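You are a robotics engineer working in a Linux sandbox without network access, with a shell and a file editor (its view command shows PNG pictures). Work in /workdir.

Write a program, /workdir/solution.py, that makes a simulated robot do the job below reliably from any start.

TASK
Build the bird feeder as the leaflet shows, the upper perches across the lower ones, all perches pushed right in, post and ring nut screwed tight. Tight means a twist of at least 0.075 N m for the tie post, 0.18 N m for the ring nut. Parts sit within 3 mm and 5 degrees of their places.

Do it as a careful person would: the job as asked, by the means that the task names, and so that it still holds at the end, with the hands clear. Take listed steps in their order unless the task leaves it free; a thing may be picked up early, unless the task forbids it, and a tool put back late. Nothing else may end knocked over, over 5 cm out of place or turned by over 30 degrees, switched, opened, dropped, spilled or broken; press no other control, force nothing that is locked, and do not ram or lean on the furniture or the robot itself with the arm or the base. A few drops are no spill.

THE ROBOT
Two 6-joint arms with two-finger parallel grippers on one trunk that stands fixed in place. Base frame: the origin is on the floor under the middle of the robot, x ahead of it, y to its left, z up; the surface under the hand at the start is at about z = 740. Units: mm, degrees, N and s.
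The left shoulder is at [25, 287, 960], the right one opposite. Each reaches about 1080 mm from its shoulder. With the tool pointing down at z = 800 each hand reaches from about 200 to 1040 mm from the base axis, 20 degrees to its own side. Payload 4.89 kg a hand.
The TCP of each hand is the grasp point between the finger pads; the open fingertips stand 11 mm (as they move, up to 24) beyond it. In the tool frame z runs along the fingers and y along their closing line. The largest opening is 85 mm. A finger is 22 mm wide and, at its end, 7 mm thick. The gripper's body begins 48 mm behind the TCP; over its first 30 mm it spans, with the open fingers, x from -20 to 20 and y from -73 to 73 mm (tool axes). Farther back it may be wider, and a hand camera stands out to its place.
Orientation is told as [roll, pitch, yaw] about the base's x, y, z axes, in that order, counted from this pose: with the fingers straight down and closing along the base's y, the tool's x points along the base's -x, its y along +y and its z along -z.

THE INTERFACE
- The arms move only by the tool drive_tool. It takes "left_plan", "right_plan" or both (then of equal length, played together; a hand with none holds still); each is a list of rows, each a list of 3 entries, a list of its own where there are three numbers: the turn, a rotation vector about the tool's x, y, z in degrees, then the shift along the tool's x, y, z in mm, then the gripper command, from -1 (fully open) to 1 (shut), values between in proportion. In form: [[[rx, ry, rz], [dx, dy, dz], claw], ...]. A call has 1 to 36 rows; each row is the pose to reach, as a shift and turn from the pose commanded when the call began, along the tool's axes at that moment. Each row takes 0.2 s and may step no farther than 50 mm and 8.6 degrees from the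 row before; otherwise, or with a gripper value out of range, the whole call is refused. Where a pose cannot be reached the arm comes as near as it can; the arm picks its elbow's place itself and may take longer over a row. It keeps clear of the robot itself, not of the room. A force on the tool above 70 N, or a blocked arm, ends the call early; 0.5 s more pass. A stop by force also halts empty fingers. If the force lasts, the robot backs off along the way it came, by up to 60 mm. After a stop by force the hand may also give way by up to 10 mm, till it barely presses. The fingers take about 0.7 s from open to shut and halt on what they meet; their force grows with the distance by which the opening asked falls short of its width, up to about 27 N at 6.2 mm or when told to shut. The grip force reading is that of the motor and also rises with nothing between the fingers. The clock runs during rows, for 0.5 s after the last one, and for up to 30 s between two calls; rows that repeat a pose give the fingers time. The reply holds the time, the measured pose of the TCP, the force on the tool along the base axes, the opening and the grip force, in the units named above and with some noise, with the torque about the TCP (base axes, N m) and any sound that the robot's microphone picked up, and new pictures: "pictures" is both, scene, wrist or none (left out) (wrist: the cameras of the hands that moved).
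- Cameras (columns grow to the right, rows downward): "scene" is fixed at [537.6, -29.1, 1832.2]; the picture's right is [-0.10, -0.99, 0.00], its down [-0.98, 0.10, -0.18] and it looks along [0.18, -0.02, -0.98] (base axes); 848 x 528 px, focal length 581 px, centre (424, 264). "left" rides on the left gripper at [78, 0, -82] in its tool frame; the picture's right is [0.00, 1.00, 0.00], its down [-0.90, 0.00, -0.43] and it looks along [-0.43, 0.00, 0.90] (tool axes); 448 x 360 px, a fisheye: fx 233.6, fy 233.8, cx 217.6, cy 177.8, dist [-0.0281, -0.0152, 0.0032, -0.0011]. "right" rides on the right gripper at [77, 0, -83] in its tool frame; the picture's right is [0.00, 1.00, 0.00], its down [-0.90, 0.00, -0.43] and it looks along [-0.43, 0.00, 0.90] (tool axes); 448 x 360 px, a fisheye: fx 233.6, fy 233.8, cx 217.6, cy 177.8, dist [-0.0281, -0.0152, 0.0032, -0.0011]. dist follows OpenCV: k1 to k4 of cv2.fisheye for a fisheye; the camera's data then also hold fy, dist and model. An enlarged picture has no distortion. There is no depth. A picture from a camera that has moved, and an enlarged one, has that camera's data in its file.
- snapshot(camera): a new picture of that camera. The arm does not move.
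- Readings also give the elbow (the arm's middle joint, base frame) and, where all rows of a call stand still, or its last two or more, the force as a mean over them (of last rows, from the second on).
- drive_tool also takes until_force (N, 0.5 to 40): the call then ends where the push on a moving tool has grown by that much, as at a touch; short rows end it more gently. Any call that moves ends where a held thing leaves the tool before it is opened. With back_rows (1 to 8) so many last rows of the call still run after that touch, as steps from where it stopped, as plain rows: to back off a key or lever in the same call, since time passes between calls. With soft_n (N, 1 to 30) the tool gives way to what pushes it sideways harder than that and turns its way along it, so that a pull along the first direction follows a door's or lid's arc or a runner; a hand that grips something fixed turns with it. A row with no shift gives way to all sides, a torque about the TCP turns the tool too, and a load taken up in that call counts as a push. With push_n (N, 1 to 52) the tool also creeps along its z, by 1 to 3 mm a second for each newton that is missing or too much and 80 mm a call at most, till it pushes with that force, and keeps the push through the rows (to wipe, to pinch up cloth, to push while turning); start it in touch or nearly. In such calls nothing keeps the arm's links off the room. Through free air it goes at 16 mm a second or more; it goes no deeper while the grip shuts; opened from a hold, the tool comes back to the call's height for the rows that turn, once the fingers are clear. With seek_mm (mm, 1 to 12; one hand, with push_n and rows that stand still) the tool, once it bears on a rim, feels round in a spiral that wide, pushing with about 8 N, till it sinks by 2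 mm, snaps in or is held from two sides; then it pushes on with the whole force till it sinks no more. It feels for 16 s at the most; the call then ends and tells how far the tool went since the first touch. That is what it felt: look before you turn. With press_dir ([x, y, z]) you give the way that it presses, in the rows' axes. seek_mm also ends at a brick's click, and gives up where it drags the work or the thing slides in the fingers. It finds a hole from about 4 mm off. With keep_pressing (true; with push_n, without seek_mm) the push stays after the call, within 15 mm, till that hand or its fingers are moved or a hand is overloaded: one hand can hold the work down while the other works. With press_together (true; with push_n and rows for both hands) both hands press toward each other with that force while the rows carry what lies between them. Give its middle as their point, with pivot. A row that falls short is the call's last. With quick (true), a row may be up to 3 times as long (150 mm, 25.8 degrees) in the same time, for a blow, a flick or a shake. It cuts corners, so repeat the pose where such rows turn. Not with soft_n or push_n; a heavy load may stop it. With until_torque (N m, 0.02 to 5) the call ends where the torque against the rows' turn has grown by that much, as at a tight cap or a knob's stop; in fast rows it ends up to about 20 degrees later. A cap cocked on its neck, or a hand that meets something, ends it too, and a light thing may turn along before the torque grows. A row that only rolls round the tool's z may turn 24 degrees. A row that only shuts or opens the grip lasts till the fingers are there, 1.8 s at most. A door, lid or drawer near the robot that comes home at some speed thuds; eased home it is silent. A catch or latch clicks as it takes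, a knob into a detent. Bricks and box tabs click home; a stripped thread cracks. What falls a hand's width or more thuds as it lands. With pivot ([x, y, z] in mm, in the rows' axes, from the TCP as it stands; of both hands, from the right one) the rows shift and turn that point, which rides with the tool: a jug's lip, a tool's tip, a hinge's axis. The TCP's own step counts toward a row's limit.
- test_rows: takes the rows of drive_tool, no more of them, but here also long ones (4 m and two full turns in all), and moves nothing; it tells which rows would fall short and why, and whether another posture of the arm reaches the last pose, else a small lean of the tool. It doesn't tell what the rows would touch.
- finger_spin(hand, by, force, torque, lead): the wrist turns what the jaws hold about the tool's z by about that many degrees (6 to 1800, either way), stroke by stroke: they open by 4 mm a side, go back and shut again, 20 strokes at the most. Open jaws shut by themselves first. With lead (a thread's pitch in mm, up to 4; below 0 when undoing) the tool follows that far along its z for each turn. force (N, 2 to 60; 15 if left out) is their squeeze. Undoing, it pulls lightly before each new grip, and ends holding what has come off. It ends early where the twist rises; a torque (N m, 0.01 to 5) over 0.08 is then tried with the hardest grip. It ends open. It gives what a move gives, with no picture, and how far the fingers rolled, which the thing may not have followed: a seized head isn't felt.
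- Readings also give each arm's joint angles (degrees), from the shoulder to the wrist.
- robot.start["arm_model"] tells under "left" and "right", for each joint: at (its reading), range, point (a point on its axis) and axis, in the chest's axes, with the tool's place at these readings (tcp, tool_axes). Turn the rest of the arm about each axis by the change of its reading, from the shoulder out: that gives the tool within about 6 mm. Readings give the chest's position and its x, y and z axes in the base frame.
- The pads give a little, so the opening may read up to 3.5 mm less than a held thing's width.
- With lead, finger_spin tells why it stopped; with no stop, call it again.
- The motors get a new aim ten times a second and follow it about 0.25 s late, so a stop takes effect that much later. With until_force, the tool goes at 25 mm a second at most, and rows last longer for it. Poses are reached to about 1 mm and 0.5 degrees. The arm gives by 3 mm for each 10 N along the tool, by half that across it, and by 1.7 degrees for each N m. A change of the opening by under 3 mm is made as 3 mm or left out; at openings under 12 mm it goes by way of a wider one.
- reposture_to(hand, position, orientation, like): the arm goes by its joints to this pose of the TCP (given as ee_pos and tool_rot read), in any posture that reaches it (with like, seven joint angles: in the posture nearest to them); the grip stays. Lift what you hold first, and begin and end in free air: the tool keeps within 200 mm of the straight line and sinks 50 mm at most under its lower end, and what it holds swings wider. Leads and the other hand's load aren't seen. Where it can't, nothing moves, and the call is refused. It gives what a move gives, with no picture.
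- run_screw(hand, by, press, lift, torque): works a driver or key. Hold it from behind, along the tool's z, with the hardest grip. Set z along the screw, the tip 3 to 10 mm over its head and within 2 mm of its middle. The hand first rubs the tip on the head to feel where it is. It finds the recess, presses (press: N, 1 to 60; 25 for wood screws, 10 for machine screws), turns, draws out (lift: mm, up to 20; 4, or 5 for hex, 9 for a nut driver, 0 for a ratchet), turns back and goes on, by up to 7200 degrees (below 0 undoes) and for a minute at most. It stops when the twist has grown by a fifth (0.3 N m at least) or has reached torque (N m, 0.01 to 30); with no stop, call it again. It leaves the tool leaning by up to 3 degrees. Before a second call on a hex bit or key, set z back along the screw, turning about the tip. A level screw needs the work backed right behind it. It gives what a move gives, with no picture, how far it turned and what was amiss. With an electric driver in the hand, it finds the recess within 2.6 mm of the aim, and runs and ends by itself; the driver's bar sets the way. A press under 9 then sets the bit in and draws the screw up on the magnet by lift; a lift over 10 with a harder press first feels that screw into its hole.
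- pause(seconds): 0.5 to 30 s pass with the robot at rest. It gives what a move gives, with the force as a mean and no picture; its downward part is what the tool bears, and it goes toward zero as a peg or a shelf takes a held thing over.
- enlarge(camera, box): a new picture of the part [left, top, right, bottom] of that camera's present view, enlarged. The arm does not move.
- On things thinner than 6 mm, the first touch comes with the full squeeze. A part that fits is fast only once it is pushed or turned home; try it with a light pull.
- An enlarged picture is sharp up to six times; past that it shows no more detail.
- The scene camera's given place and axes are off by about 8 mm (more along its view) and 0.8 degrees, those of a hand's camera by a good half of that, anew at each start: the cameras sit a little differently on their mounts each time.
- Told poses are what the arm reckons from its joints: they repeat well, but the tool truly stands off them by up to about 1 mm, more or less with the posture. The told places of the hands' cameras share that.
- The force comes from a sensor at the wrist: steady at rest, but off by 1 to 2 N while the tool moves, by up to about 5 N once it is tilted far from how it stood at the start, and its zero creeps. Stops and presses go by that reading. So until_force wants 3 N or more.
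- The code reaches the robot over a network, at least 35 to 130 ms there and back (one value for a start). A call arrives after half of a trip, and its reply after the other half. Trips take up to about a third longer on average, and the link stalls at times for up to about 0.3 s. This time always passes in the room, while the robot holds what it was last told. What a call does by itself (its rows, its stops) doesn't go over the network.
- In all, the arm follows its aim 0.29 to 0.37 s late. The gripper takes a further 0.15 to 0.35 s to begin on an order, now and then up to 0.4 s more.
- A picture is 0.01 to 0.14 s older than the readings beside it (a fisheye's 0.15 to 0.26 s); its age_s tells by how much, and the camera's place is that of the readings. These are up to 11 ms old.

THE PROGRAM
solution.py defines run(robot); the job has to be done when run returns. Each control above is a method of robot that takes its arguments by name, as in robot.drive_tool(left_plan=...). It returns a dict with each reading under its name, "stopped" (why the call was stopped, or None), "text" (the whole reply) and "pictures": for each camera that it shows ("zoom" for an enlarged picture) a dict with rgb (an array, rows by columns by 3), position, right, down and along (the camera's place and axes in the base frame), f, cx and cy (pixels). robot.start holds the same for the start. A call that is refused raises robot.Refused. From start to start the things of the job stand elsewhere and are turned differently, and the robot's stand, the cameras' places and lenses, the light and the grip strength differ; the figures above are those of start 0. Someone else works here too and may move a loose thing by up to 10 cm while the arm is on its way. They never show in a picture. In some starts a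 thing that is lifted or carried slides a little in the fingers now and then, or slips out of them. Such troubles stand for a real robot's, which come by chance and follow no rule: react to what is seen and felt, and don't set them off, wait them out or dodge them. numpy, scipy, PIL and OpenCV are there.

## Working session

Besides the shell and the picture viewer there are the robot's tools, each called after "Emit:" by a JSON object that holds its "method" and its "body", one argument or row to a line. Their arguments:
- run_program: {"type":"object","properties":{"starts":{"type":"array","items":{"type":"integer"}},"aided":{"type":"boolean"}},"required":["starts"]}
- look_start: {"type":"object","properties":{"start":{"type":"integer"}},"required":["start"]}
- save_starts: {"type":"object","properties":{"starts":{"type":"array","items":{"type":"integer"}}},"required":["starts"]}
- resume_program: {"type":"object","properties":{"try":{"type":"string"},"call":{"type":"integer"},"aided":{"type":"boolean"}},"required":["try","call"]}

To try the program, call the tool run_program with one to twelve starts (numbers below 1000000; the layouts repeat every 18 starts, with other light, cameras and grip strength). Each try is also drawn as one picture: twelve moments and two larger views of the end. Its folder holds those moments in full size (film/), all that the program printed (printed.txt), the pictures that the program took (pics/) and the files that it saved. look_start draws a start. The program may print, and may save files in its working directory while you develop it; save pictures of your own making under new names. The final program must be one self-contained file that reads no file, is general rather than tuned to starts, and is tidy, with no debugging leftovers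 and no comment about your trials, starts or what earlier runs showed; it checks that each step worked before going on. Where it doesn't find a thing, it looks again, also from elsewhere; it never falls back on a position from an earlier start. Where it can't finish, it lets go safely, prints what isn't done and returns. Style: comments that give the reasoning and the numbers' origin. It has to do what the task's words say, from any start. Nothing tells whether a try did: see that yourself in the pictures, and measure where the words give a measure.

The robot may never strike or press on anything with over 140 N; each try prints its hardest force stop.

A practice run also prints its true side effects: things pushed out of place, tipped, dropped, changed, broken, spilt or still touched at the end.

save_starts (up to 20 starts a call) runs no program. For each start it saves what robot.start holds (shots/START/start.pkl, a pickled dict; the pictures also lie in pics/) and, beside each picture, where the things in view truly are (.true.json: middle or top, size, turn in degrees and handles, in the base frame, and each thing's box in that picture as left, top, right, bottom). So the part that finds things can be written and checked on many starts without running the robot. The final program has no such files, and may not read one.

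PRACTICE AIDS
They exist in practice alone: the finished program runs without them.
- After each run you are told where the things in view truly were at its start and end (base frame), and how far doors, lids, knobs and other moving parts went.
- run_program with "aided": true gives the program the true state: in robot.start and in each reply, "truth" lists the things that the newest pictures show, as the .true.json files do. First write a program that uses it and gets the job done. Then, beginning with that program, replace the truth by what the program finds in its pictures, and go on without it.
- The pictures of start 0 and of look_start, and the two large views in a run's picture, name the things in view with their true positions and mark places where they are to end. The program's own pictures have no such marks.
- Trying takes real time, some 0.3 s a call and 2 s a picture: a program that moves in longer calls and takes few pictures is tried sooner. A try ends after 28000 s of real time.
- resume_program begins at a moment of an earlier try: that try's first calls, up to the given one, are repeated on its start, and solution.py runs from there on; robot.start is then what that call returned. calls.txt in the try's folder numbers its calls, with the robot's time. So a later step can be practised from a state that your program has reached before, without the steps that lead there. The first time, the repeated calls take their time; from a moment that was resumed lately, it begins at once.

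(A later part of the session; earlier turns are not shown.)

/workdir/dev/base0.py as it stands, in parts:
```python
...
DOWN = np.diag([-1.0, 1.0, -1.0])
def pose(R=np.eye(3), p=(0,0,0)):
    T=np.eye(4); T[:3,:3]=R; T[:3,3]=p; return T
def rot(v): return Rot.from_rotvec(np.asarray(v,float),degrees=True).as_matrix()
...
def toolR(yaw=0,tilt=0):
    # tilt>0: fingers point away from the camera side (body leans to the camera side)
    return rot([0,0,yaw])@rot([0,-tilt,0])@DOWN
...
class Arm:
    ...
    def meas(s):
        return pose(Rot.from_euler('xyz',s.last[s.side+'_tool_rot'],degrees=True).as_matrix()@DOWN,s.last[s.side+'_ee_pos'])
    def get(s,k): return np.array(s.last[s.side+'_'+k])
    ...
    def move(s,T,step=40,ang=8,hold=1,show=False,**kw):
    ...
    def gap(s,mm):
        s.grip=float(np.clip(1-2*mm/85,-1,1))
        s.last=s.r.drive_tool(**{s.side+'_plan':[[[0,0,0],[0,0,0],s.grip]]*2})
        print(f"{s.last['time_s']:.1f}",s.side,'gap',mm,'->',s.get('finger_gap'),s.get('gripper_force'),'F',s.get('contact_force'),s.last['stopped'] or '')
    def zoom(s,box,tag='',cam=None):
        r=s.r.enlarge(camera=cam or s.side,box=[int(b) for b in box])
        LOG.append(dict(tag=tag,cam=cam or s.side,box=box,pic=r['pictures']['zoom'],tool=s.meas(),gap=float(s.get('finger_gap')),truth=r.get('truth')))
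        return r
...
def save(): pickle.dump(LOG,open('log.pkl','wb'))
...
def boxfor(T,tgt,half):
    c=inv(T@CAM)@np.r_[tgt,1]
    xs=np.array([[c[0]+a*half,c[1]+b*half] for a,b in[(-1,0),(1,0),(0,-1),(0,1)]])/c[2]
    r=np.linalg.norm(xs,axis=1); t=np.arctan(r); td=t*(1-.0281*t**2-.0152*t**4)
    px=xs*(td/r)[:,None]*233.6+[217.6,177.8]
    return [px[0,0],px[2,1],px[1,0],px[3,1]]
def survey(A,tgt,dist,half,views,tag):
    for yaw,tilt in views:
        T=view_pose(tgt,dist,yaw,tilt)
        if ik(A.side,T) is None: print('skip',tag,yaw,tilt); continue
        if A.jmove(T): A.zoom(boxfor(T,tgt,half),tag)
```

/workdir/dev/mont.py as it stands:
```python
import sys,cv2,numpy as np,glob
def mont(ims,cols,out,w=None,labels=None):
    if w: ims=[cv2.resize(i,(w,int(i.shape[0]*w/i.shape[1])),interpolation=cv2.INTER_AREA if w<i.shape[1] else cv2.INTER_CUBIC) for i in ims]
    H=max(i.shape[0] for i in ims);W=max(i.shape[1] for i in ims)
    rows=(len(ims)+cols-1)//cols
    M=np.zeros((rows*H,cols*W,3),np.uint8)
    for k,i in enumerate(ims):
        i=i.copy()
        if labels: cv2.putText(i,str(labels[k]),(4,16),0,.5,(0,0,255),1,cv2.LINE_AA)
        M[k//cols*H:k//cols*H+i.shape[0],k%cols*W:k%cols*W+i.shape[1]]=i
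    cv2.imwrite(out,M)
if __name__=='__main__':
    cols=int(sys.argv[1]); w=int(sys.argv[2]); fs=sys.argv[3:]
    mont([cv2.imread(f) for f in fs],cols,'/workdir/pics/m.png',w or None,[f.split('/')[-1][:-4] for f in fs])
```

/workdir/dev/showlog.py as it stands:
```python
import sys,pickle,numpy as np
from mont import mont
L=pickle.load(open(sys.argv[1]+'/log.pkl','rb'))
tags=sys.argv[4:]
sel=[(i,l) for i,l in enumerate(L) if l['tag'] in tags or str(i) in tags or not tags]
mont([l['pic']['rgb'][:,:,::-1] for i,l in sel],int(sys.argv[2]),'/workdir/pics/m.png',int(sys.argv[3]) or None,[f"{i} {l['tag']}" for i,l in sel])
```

View /workdir/pics/m.png

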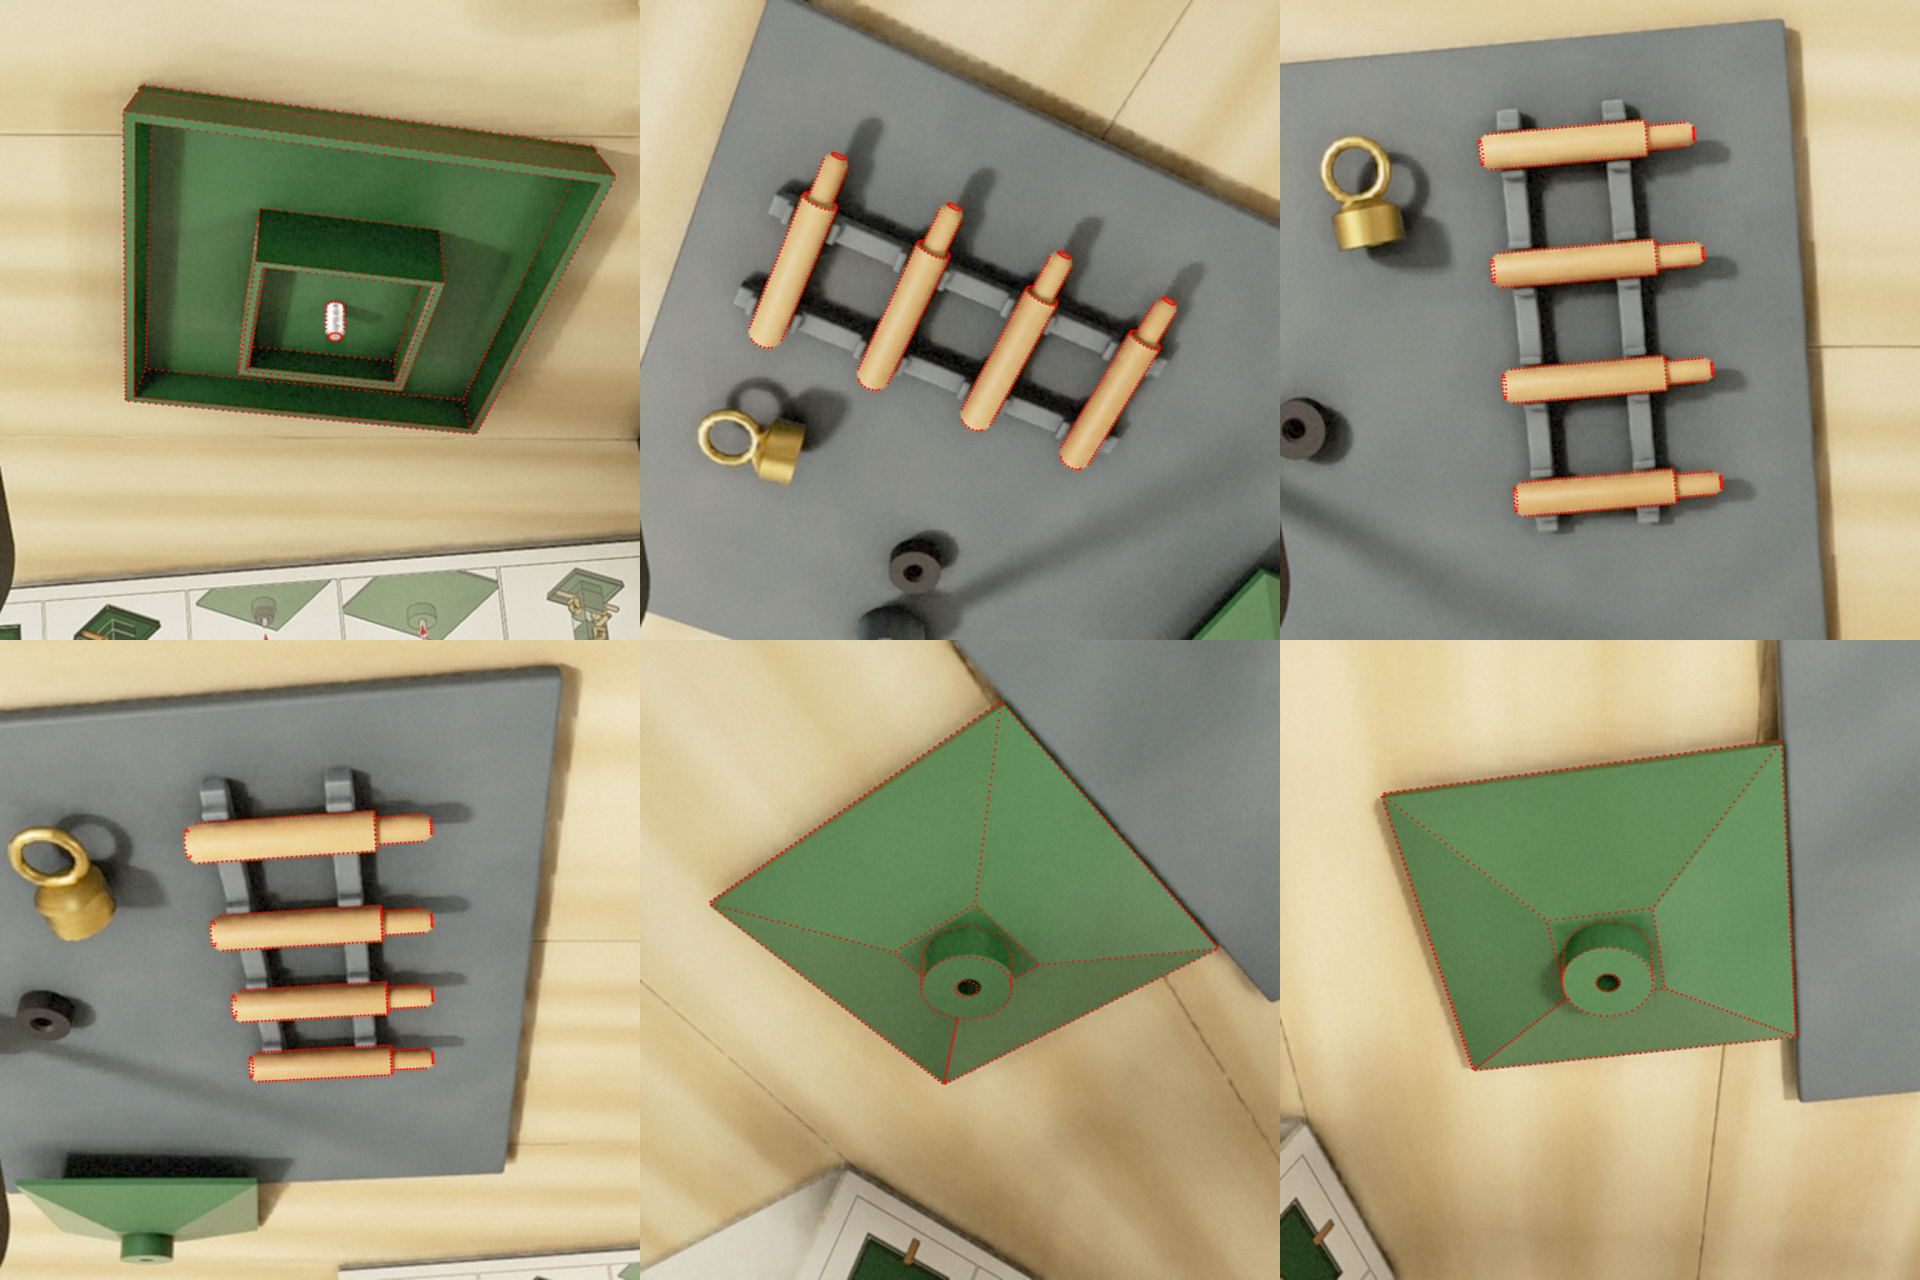

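```bash
cd /workdir; cat > dev/e3.py <<'EOF'
def show(r):
    print('   >>',r['stopped'],[l for l in r['text'].split('\n') if not l.startswith(('left_','right_','chest','time'))],{k:v for k,v in r.items() if not k.startswith(('left_','right_','chest','time','text','truth','pictures'))})
def tr(r,*names):
    print('   truth',[(t['name'],t['centre'],t['yaw'],t['tilt']) for t in r.get('truth',[]) if t['name'] in names])
def run(robot):
    L=Arm(robot,'left'); R=Arm(robot,'right')
    R.move(pose(DOWN,[600,-330,1050]))
    survey(R,[675,-335,760],200,30,[(-30,30),(0,25),(45,25),(0,-15)],'nut')
    survey(R,[766,-365,753],260,40,[(0,30),(-30,30)],'washer')
    R.move(pose(toolR(0,30),[600,-380,1000]))
    survey(R,[776,-402,955],260,45,[(0,45),(-40,45)],'posttop')
    survey(R,[776,-402,866],380,135,[(0,45),(-40,45)],'post')
    R.move(pose(DOWN,[680,-402,1040]))
    R.gap(30)
    R.move(pose(DOWN,[776,-402,1020]))
    R.zoom([140,170,300,300],'pregrasp')
    R.move(pose(DOWN,[776,-402,940]),step=15,until_force=5)
    R.gap(0)
    R.zoom([140,170,300,300],'grasp')
    R.move(pose(DOWN,[776,-402,1000]),step=15)
    R.move(pose(DOWN,[700,-100,1010]))
    R.zoom([180,130,260,290],'held')
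    R.move(pose(rot([0,0,0])@rot([35,0,0])@DOWN,[700,-130,1080]))
    tip=R.cmd[:3,3]+R.cmd[:3,2]*191
    survey(L,tip,230,22,[(-90,55),(-50,55)],'postfoot')
    R.move(pose(rot([0,0,0])@rot([75,0,0])@DOWN,[700,-130,1080]))
    tip=R.cmd[:3,3]+R.cmd[:3,2]*191
    survey(L,tip,230,22,[(-90,55),(-50,55)],'postfoot')
    L.move(pose(toolR(-60,20),[650,250,1000]))
    survey(L,R.cmd[:3,3]-R.cmd[:3,2]*80,450,190,[(-40,30)],'gripper')
    L.move(pose(toolR(-60,20),[650,250,950]))
    R.move(pose(DOWN,[700,-100,1010]))
    R.move(pose(DOWN,[792.5,3.5,768+191+10]))
    survey(L,[793,2.5,775],230,30,[(-80,40),(-20,40)],'mate')
    R.zoom([195,150,240,200],'held')
    save()
EOF
cat dev/base0.py dev/e3.py > solution.py
```

```text
(no output)
```

Emit:
{"method": "run_program", "body": {
  "starts": [0],
  "aided": true
}}

```text
start 0: the program ran to its end; ended at 77 s after 53 calls; force stops 0; side effects: bf post is still touched; picture: runs/006_start0/film.png
truly, at the start (base frame, mm): seed dish middle [792.0, 3.0, 754.0], turned -99.0 degrees; port collar middle [874.0, 362.0, 781.0], turned 66.0 degrees; feeding port middle [783.0, 351.0, 763.0], turned 136.0 degrees; perch middle [661.0, -253.0, 762.0], turned -85.0 degrees; feeding port middle [680.0, 87.0, 754.0], turned 24.0 degrees; perch middle [703.0, -249.0, 762.0], turned -85.0 degrees; seed tube middle [772.0, 281.0, 769.0], turned 72.0 degrees; port collar middle [881.0, 211.0, 781.0], turned -30.0 degrees; feeding port middle [700.0, 375.0, 763.0], turned 79.0 degrees; perch middle [745.0, -245.0, 762.0], turned -85.0 degrees; feeding port middle [715.0, 118.0, 752.0], turned 38.0 degrees; perch middle [787.0, -241.0, 762.0], turned -85.0 degrees; seed tube middle [754.0, 194.0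, 769.0], turned -92.0 degrees; feeder roof middle [940.0, -343.0, 765.0], turned 176.0 degrees; rain washer middle [766.0, -360.0, 753.0], turned -103.0 degrees; tie post middle [776.0, -402.0, 866.0], turned -85.0 degrees
truly, at the end (base frame, mm): seed dish middle [792.0, 3.0, 754.0], turned -99.0 degrees; port collar middle [874.0, 362.0, 781.0], turned 66.0 degrees; feeding port middle [783.0, 351.0, 763.0], turned 136.0 degrees; perch middle [661.0, -253.0, 762.0], turned -85.0 degrees; feeding port middle [680.0, 87.0, 754.0], turned 24.0 degrees; perch middle [703.0, -249.0, 762.0], turned -85.0 degrees; seed tube middle [772.0, 281.0, 769.0], turned 72.0 degrees; port collar middle [881.0, 211.0, 781.0], turned -30.0 degrees; feeding port middle [700.0, 375.0, 763.0], turned 79.0 degrees; perch middle [745.0, -245.0, 762.0], turned -85.0 degrees; feeding port middle [715.0, 118.0, 752.0], turned 38.0 degrees; perch middle [787.0, -241.0, 762.0], turned -85.0 degrees; seed tube middle [754.0, 194.0, 769.0], turned -92.0 degrees; feeder roof middle [940.0, -343.0, 765.0], turned 176.0 degrees; rain washer middle [766.0, -360.0, 753.0], turned -103.0 degrees; tie post middle [792.0, 4.0, 895.0], turned -84.0 degrees
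  -0.12] [-0.17 -0.1  -0.07] [-0.04  0.09 -0.    0.17 -0.22 -0.05]
25.5 right jto [ 588.29 -244.49  988.32] err [-0.59  0.39  0.38] [-0.07 -0.1  -0.07] [ 0.09 -0.15  0.18  0.23  0.02 -0.15]
28.1 right to [ 680. -402. 1040.] err [-0.2 -0.5  0.1] [-0.1 -0.1 -0. ] F [ 0.   0.6 -0.5] M [-0.1  -0.01 -0.01] gap 85.1 0.1 
30.5 right gap 30 -> 30.0 0.0 F [ 0.   0.4 -0.5] 
32.0 right to [ 776. -402. 1020.] err [ 0.4  0.1 -0.1] [0. 0. 0.] F [ 0.3  0.  -0.4] M [-0.03  0.06  0.  ] gap 30.0 0.0 
36.5 right to [ 776. -402.  940.] err [ 0.3 -0.4 -0.3] [ 0.  -0.1  0. ] F [ 0.3 -0.4  0.4] M [0.04 0.05 0.01] gap 30.0 0.1 
38.3 right gap 0 -> 12.9 26.7 F [ 0.4 -0.1  0.6] 
40.2 right to [ 776. -402. 1000.] err [ 0.  -0.3 -0.5] [ 0.  -0.1  0. ] F [ 0.1 -0.6 -1.5] M [ 0.07  0.01 -0.01] gap 12.9 26.3 
42.7 right to [ 700. -100. 1010.] err [-0.5  0.2  0.2] [ 0.  -0.1  0. ] F [ 0.7 -0.2 -1.1] M [0.01 0.09 0.  ] gap 12.9 27.0 
44.8 right to [ 700. -130. 1080.] err [-0.1 -0.1  0.2] [ 0.1   0.25 -0.19] F [ 0.   1.1 -2.1] M [-0.06  0.01 -0.04] gap 12.9 26.6 
48.5 left jto [700.   94.2 976.8] err [ 0.4  0.1 -0.4] [ 0.02 -0.1  -0.06] [-0.02  0.07 -0.04  0.05 -0.1   0.  ]
51.0 left jto [626.31  67.38 976.8 ] err [ 0.19 -0.28  0.1 ] [ 0.02  0.1  -0.06] [ 0.04 -0.02 -0.11 -0.24  0.1   0.04]
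53.3 right to [ 700. -130. 1080.] err [-0.4  0.1  0.1] [ 0.2  -0.12 -0.07] F [-0.9  1.9 -1.5] M [-0.03 -0.03 -0.17] gap 12.9 26.9 
55.7 left jto [ 700.    169.14 1083.83] err [ 0.    0.46 -0.03] [-0.16 -0.2  -0.11] [-0.06 -0.08  0.3   0.26 -0.17  0.16]
57.9 left jto [ 626.31  142.31 1083.83] err [-0.31  0.09 -0.13] [-0.05  0.1  -0.17] [ 0.07 -0.04  0.04 -0.1   0.09  0.18]
60.0 left to [ 650.  250. 1000.] err [ 0.   0.7 -0.1] [ 0.17 -0.   -0.09] F [ 0.4  1.7 -0.4] M [-0.24  0.05 -0.02] gap 85.1 0.1 
63.2 left jto [ 498.74  -38.39 1321.87] err [0.06 0.19 0.33] [-0. -0. -0.] [-0.02  0.02 -0.06 -0.04 -0.02 -0.  ]
67.1 left to [650. 250. 950.] err [ 0.5  0.3 -0.3] [ 0.17  0.1  -0.09] F [ 0.   1.6 -0.4] M [-0.22  0.    0.  ] gap 85.1 0.1 
70.0 right to [ 700. -100. 1010.] err [-0.4 -0.4  0.2] [-0.1 -0.1 -0.1] F [ 0.5 -0.3 -0.6] M [0.03 0.06 0.01] gap 12.9 26.4 
71.8 right to [792.5   3.5 969. ] err [-0.3  0.3  0.2] [-0.1 -0.1 -0.1] F [ 0.1 -0.6 -0.8] M [0.05 0.   0.01] gap 12.9 26.3 
73.7 left jto [776.16  97.98 856.12] err [ 0.54 -0.18 -0.22] [0.16 0.1  0.08] [ 0.02  0.1  -0.2  -0.4   0.   -0.22]
76.6 left jto [701.89  35.66 856.12] err [-0.09  0.24  0.18] [-0.13 -0.2  -0.15] [0.05 0.02 0.06 0.19 0.12 0.12]
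```

```bash
cd /workdir; python3 dev/showlog.py runs/006_start0 5 384; tail -3 runs/006_start0/calls.txt
```

```text
51 76.6 s drive_tool
52 76.7 s enlarge
53 76.8 s enlarge
```

View /workdir/pics/m.png

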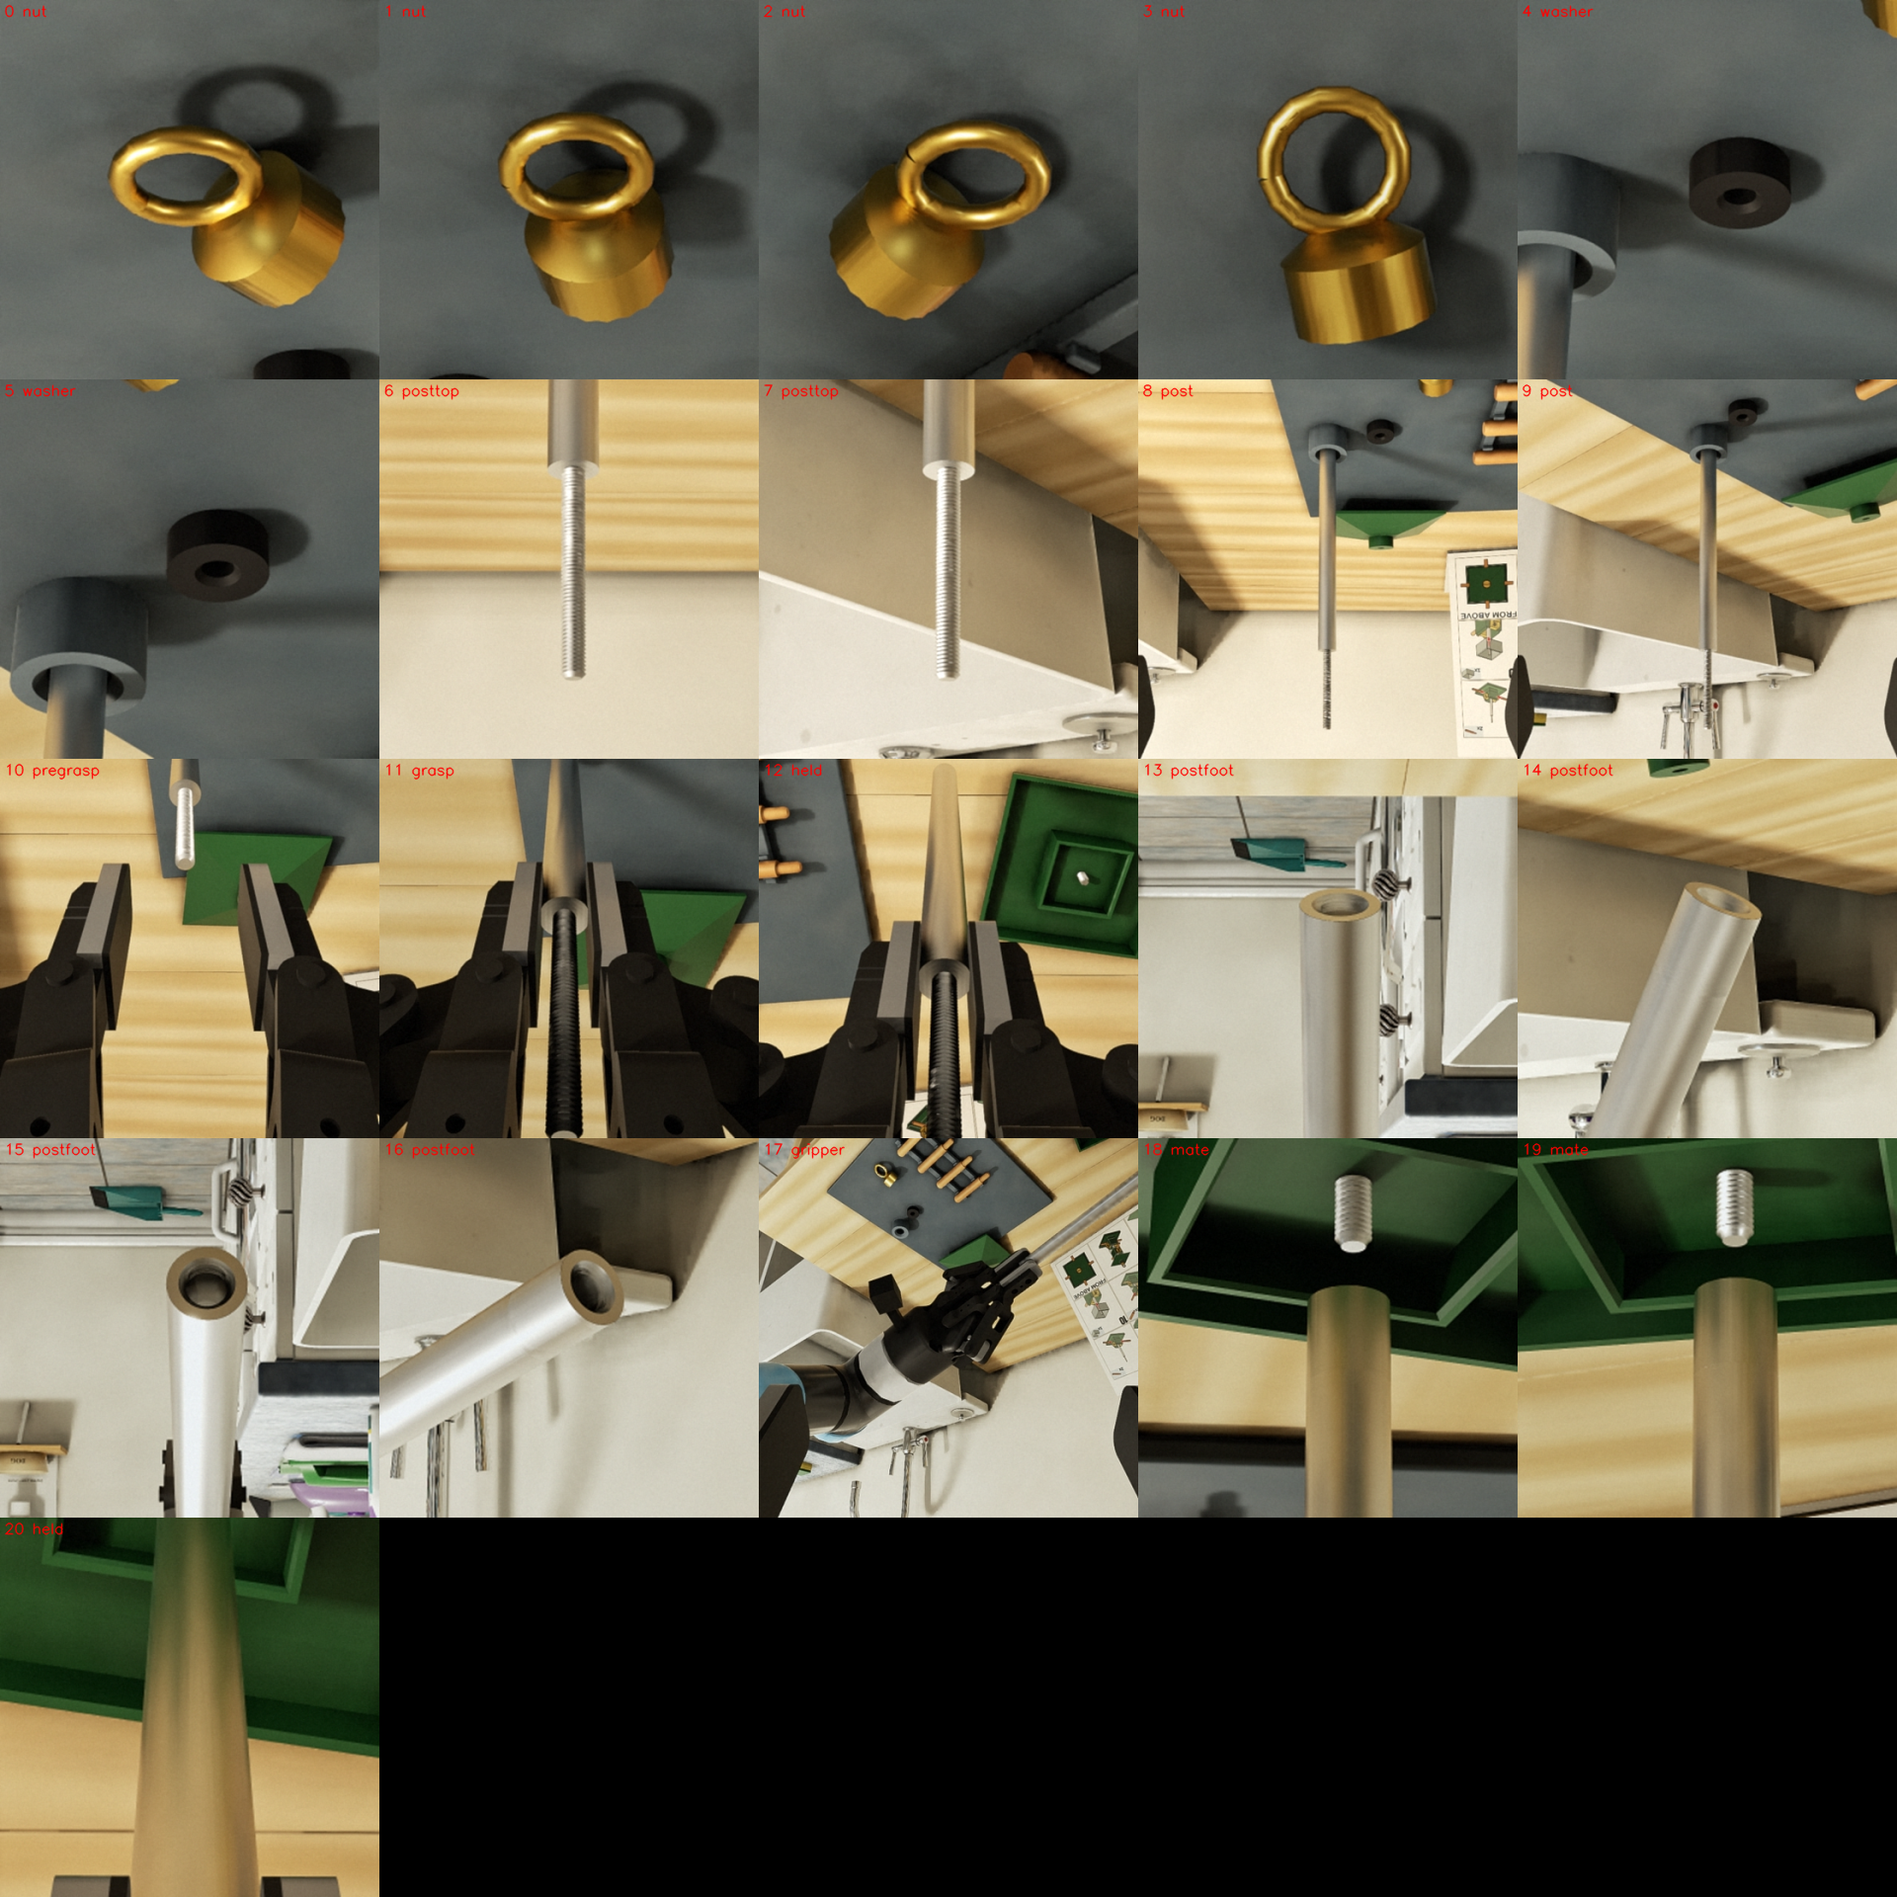

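```bash
cd /workdir; cat >> dev/base0.py <<'EOF'
def show(r):
    print('   >>',r['stopped'],[l for l in r['text'].split('\n') if not l.startswith(('left_','right_','chest','time'))],{k:v for k,v in r.items() if not k.startswith(('left_','right_','chest','time','text','truth','pictures','stopped','arm_model'))})
def tr(r,*names):
    print('   truth',[(t['name'],t['centre'],t['yaw'],t['tilt']) for t in r.get('truth',[]) if t['name'] in names])
def state(A):
    print(f"   {A.last['time_s']:.1f}",A.side,A.get('ee_pos'),A.get('tool_rot'),'F',A.get('contact_force'),'M',A.get('wrist_torque'),'gap',A.get('finger_gap'),A.get('gripper_force'),'q6',A.get('joint angles')[6])
EOF
cat > dev/e4.py <<'EOF'
def run(robot):
    L=Arm(robot,'left'); R=Arm(robot,'right'); R.grip=1
    def look():
        tr(L.zoom(boxfor(L.meas(),[793,2.5,765],40),'mate'),'tie post','seed dish')
    R.move(pose(DOWN,[792.5,3.5,768+191-14]),step=1,until_force=4,show=True); state(R); look()
    R.last=robot.finger_spin(hand='right',by=360,force=15,lead=1); show(R.last); state(R); look()
    R.last=robot.finger_spin(hand='right',by=720,force=15,lead=1); show(R.last); state(R); look()
    R.last=robot.finger_spin(hand='right',by=1800,force=15,lead=1,torque=0.12); show(R.last); state(R); look()
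    save()
EOF
cat dev/base0.py dev/e4.py > solution.py
```

```text
(no output)
```

Emit:
{"method": "resume_program", "body": {
  "try": "006_start0",
  "call": 51,
  "aided": true
}}

```text
start 0: the program ran to its end; ended at 199 s after 8 calls; force stops 0; side effects: none; picture: runs/007_start0/film.png
truly, at the start (base frame, mm): seed dish middle [792.0, 3.0, 754.0], turned -99.0 degrees; port collar middle [874.0, 362.0, 781.0], turned 66.0 degrees; feeding port middle [783.0, 351.0, 763.0], turned 136.0 degrees; perch middle [661.0, -253.0, 762.0], turned -85.0 degrees; feeding port middle [680.0, 87.0, 754.0], turned 24.0 degrees; perch middle [703.0, -249.0, 762.0], turned -85.0 degrees; seed tube middle [772.0, 281.0, 769.0], turned 72.0 degrees; port collar middle [881.0, 211.0, 781.0], turned -30.0 degrees; feeding port middle [700.0, 375.0, 763.0], turned 79.0 degrees; perch middle [745.0, -245.0, 762.0], turned -85.0 degrees; feeding port middle [715.0, 118.0, 752.0], turned 38.0 degrees; perch middle [787.0, -241.0, 762.0], turned -85.0 degrees; seed tube middle [754.0, 194.0, 769.0], turned -92.0 degrees; feeder roof middle [940.0, -343.0, 765.0], turned 176.0 degrees; rain washer middle [766.0, -360.0, 753.0], turned -103.0 degrees; tie post middle [776.0, -402.0, 866.0], turned -85.0 degrees
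truly, at the end (base frame, mm): seed dish middle [793.0, 5.0, 754.0], turned -160.0 degrees; port collar middle [874.0, 362.0, 781.0], turned 66.0 degrees; feeding port middle [783.0, 351.0, 763.0], turned 136.0 degrees; perch middle [661.0, -253.0, 762.0], turned -85.0 degrees; feeding port middle [680.0, 87.0, 754.0], turned 24.0 degrees; perch middle [703.0, -249.0, 762.0], turned -85.0 degrees; seed tube middle [772.0, 281.0, 769.0], turned 72.0 degrees; port collar middle [881.0, 211.0, 781.0], turned -30.0 degrees; feeding port middle [700.0, 375.0, 763.0], turned 79.0 degrees; perch middle [745.0, -245.0, 762.0], turned -85.0 degrees; feeding port middle [715.0, 118.0, 752.0], turned 38.0 degrees; perch middle [787.0, -241.0, 762.0], turned -85.0 degrees; seed tube middle [754.0, 194.0, 769.0], turned -92.0 degrees; feeder roof middle [940.0, -343.0, 765.0], turned 176.0 degrees; rain washer middle [766.0, -360.0, 753.0], turned -103.0 degrees; tie post middle [793.0, 5.0, 873.0], turned -145.0 degrees
81.7 right to [792.5   3.5 945. ] err [ 0.4 -0.3  6.2] [-0.1 -0.1 -0.1] F [0.7 0.  0.7] M [-0.05  0.1   0.  ] gap 12.9 26.6 stopped in row 23 (right hand): the force on the tool changed by as much as was asked; the commanded pose now lies on the row's line, as far along as the tool got
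   >> ["right joints allow a turn about the tool's z of: [150.0, -190.0]", "stopped in row 23 (right hand): the force on the tool changed by as much as was asked; the commanded pose now lies on the row's line, as far along as the tool got"]
   81.7 right [792.9   3.2 951.2] [ 0.1 -0.1  0.1] F [0.7 0.  0.7] M [-0.05  0.1   0.  ] gap 12.9 26.6 q6 20.8
   truth [('seed dish', [792.0, 3.0, 754.0], -99.0, 0), ('tie post', [792.0, 3.0, 877.0], -84.0, 0)]
   >> None ['fingers rolled: 360.0', 'strokes: 4'] {'fingers rolled': 360.0, 'strokes': 4}
   110.7 right [793.7   3.7 949.8] [ 0.1 -0.1 -0.1] F [-0.3 -0.2 -0.4] M [ 0.02 -0.03  0.  ] gap 19.6 0.0 q6 21.0
   truth [('seed dish', [792.0, 3.0, 754.0], -103.0, 0), ('tie post', [792.0, 3.0, 876.0], -84.0, 0)]
   >> None ['fingers rolled: 720.0', 'strokes: 6'] {'fingers rolled': 720.0, 'strokes': 6}
   161.5 right [793.7   3.7 947.5] [ 0.2 -0.4 -0.6] F [ 0.5 -0.2 -0.5] M [0.02 0.07 0.01] gap 19.6 0.0 q6 21.5
   truth [('seed dish', [792.0, 4.0, 754.0], -115.0, 0), ('tie post', [792.0, 4.0, 874.0], -84.0, 0)]
   >> the twist at the wrist rose to the torque asked for ['fingers rolled: 383.0', 'strokes: 5', 'stopped: the twist at the wrist rose to the torque asked for'] {'fingers rolled': 383.0, 'strokes': 5}
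   199.3 right [793.3   4.7 945.7] [  0.4  -0.5 -15.1] F [ 0.2 -0.4 -0.4] M [0.04 0.02 0.  ] gap 19.6 0.0 q6 36.1
   truth [('seed dish', [793.0, 5.0, 754.0], -160.0, 0), ('tie post', [793.0, 5.0, 873.0], -145.0, 0)]
```

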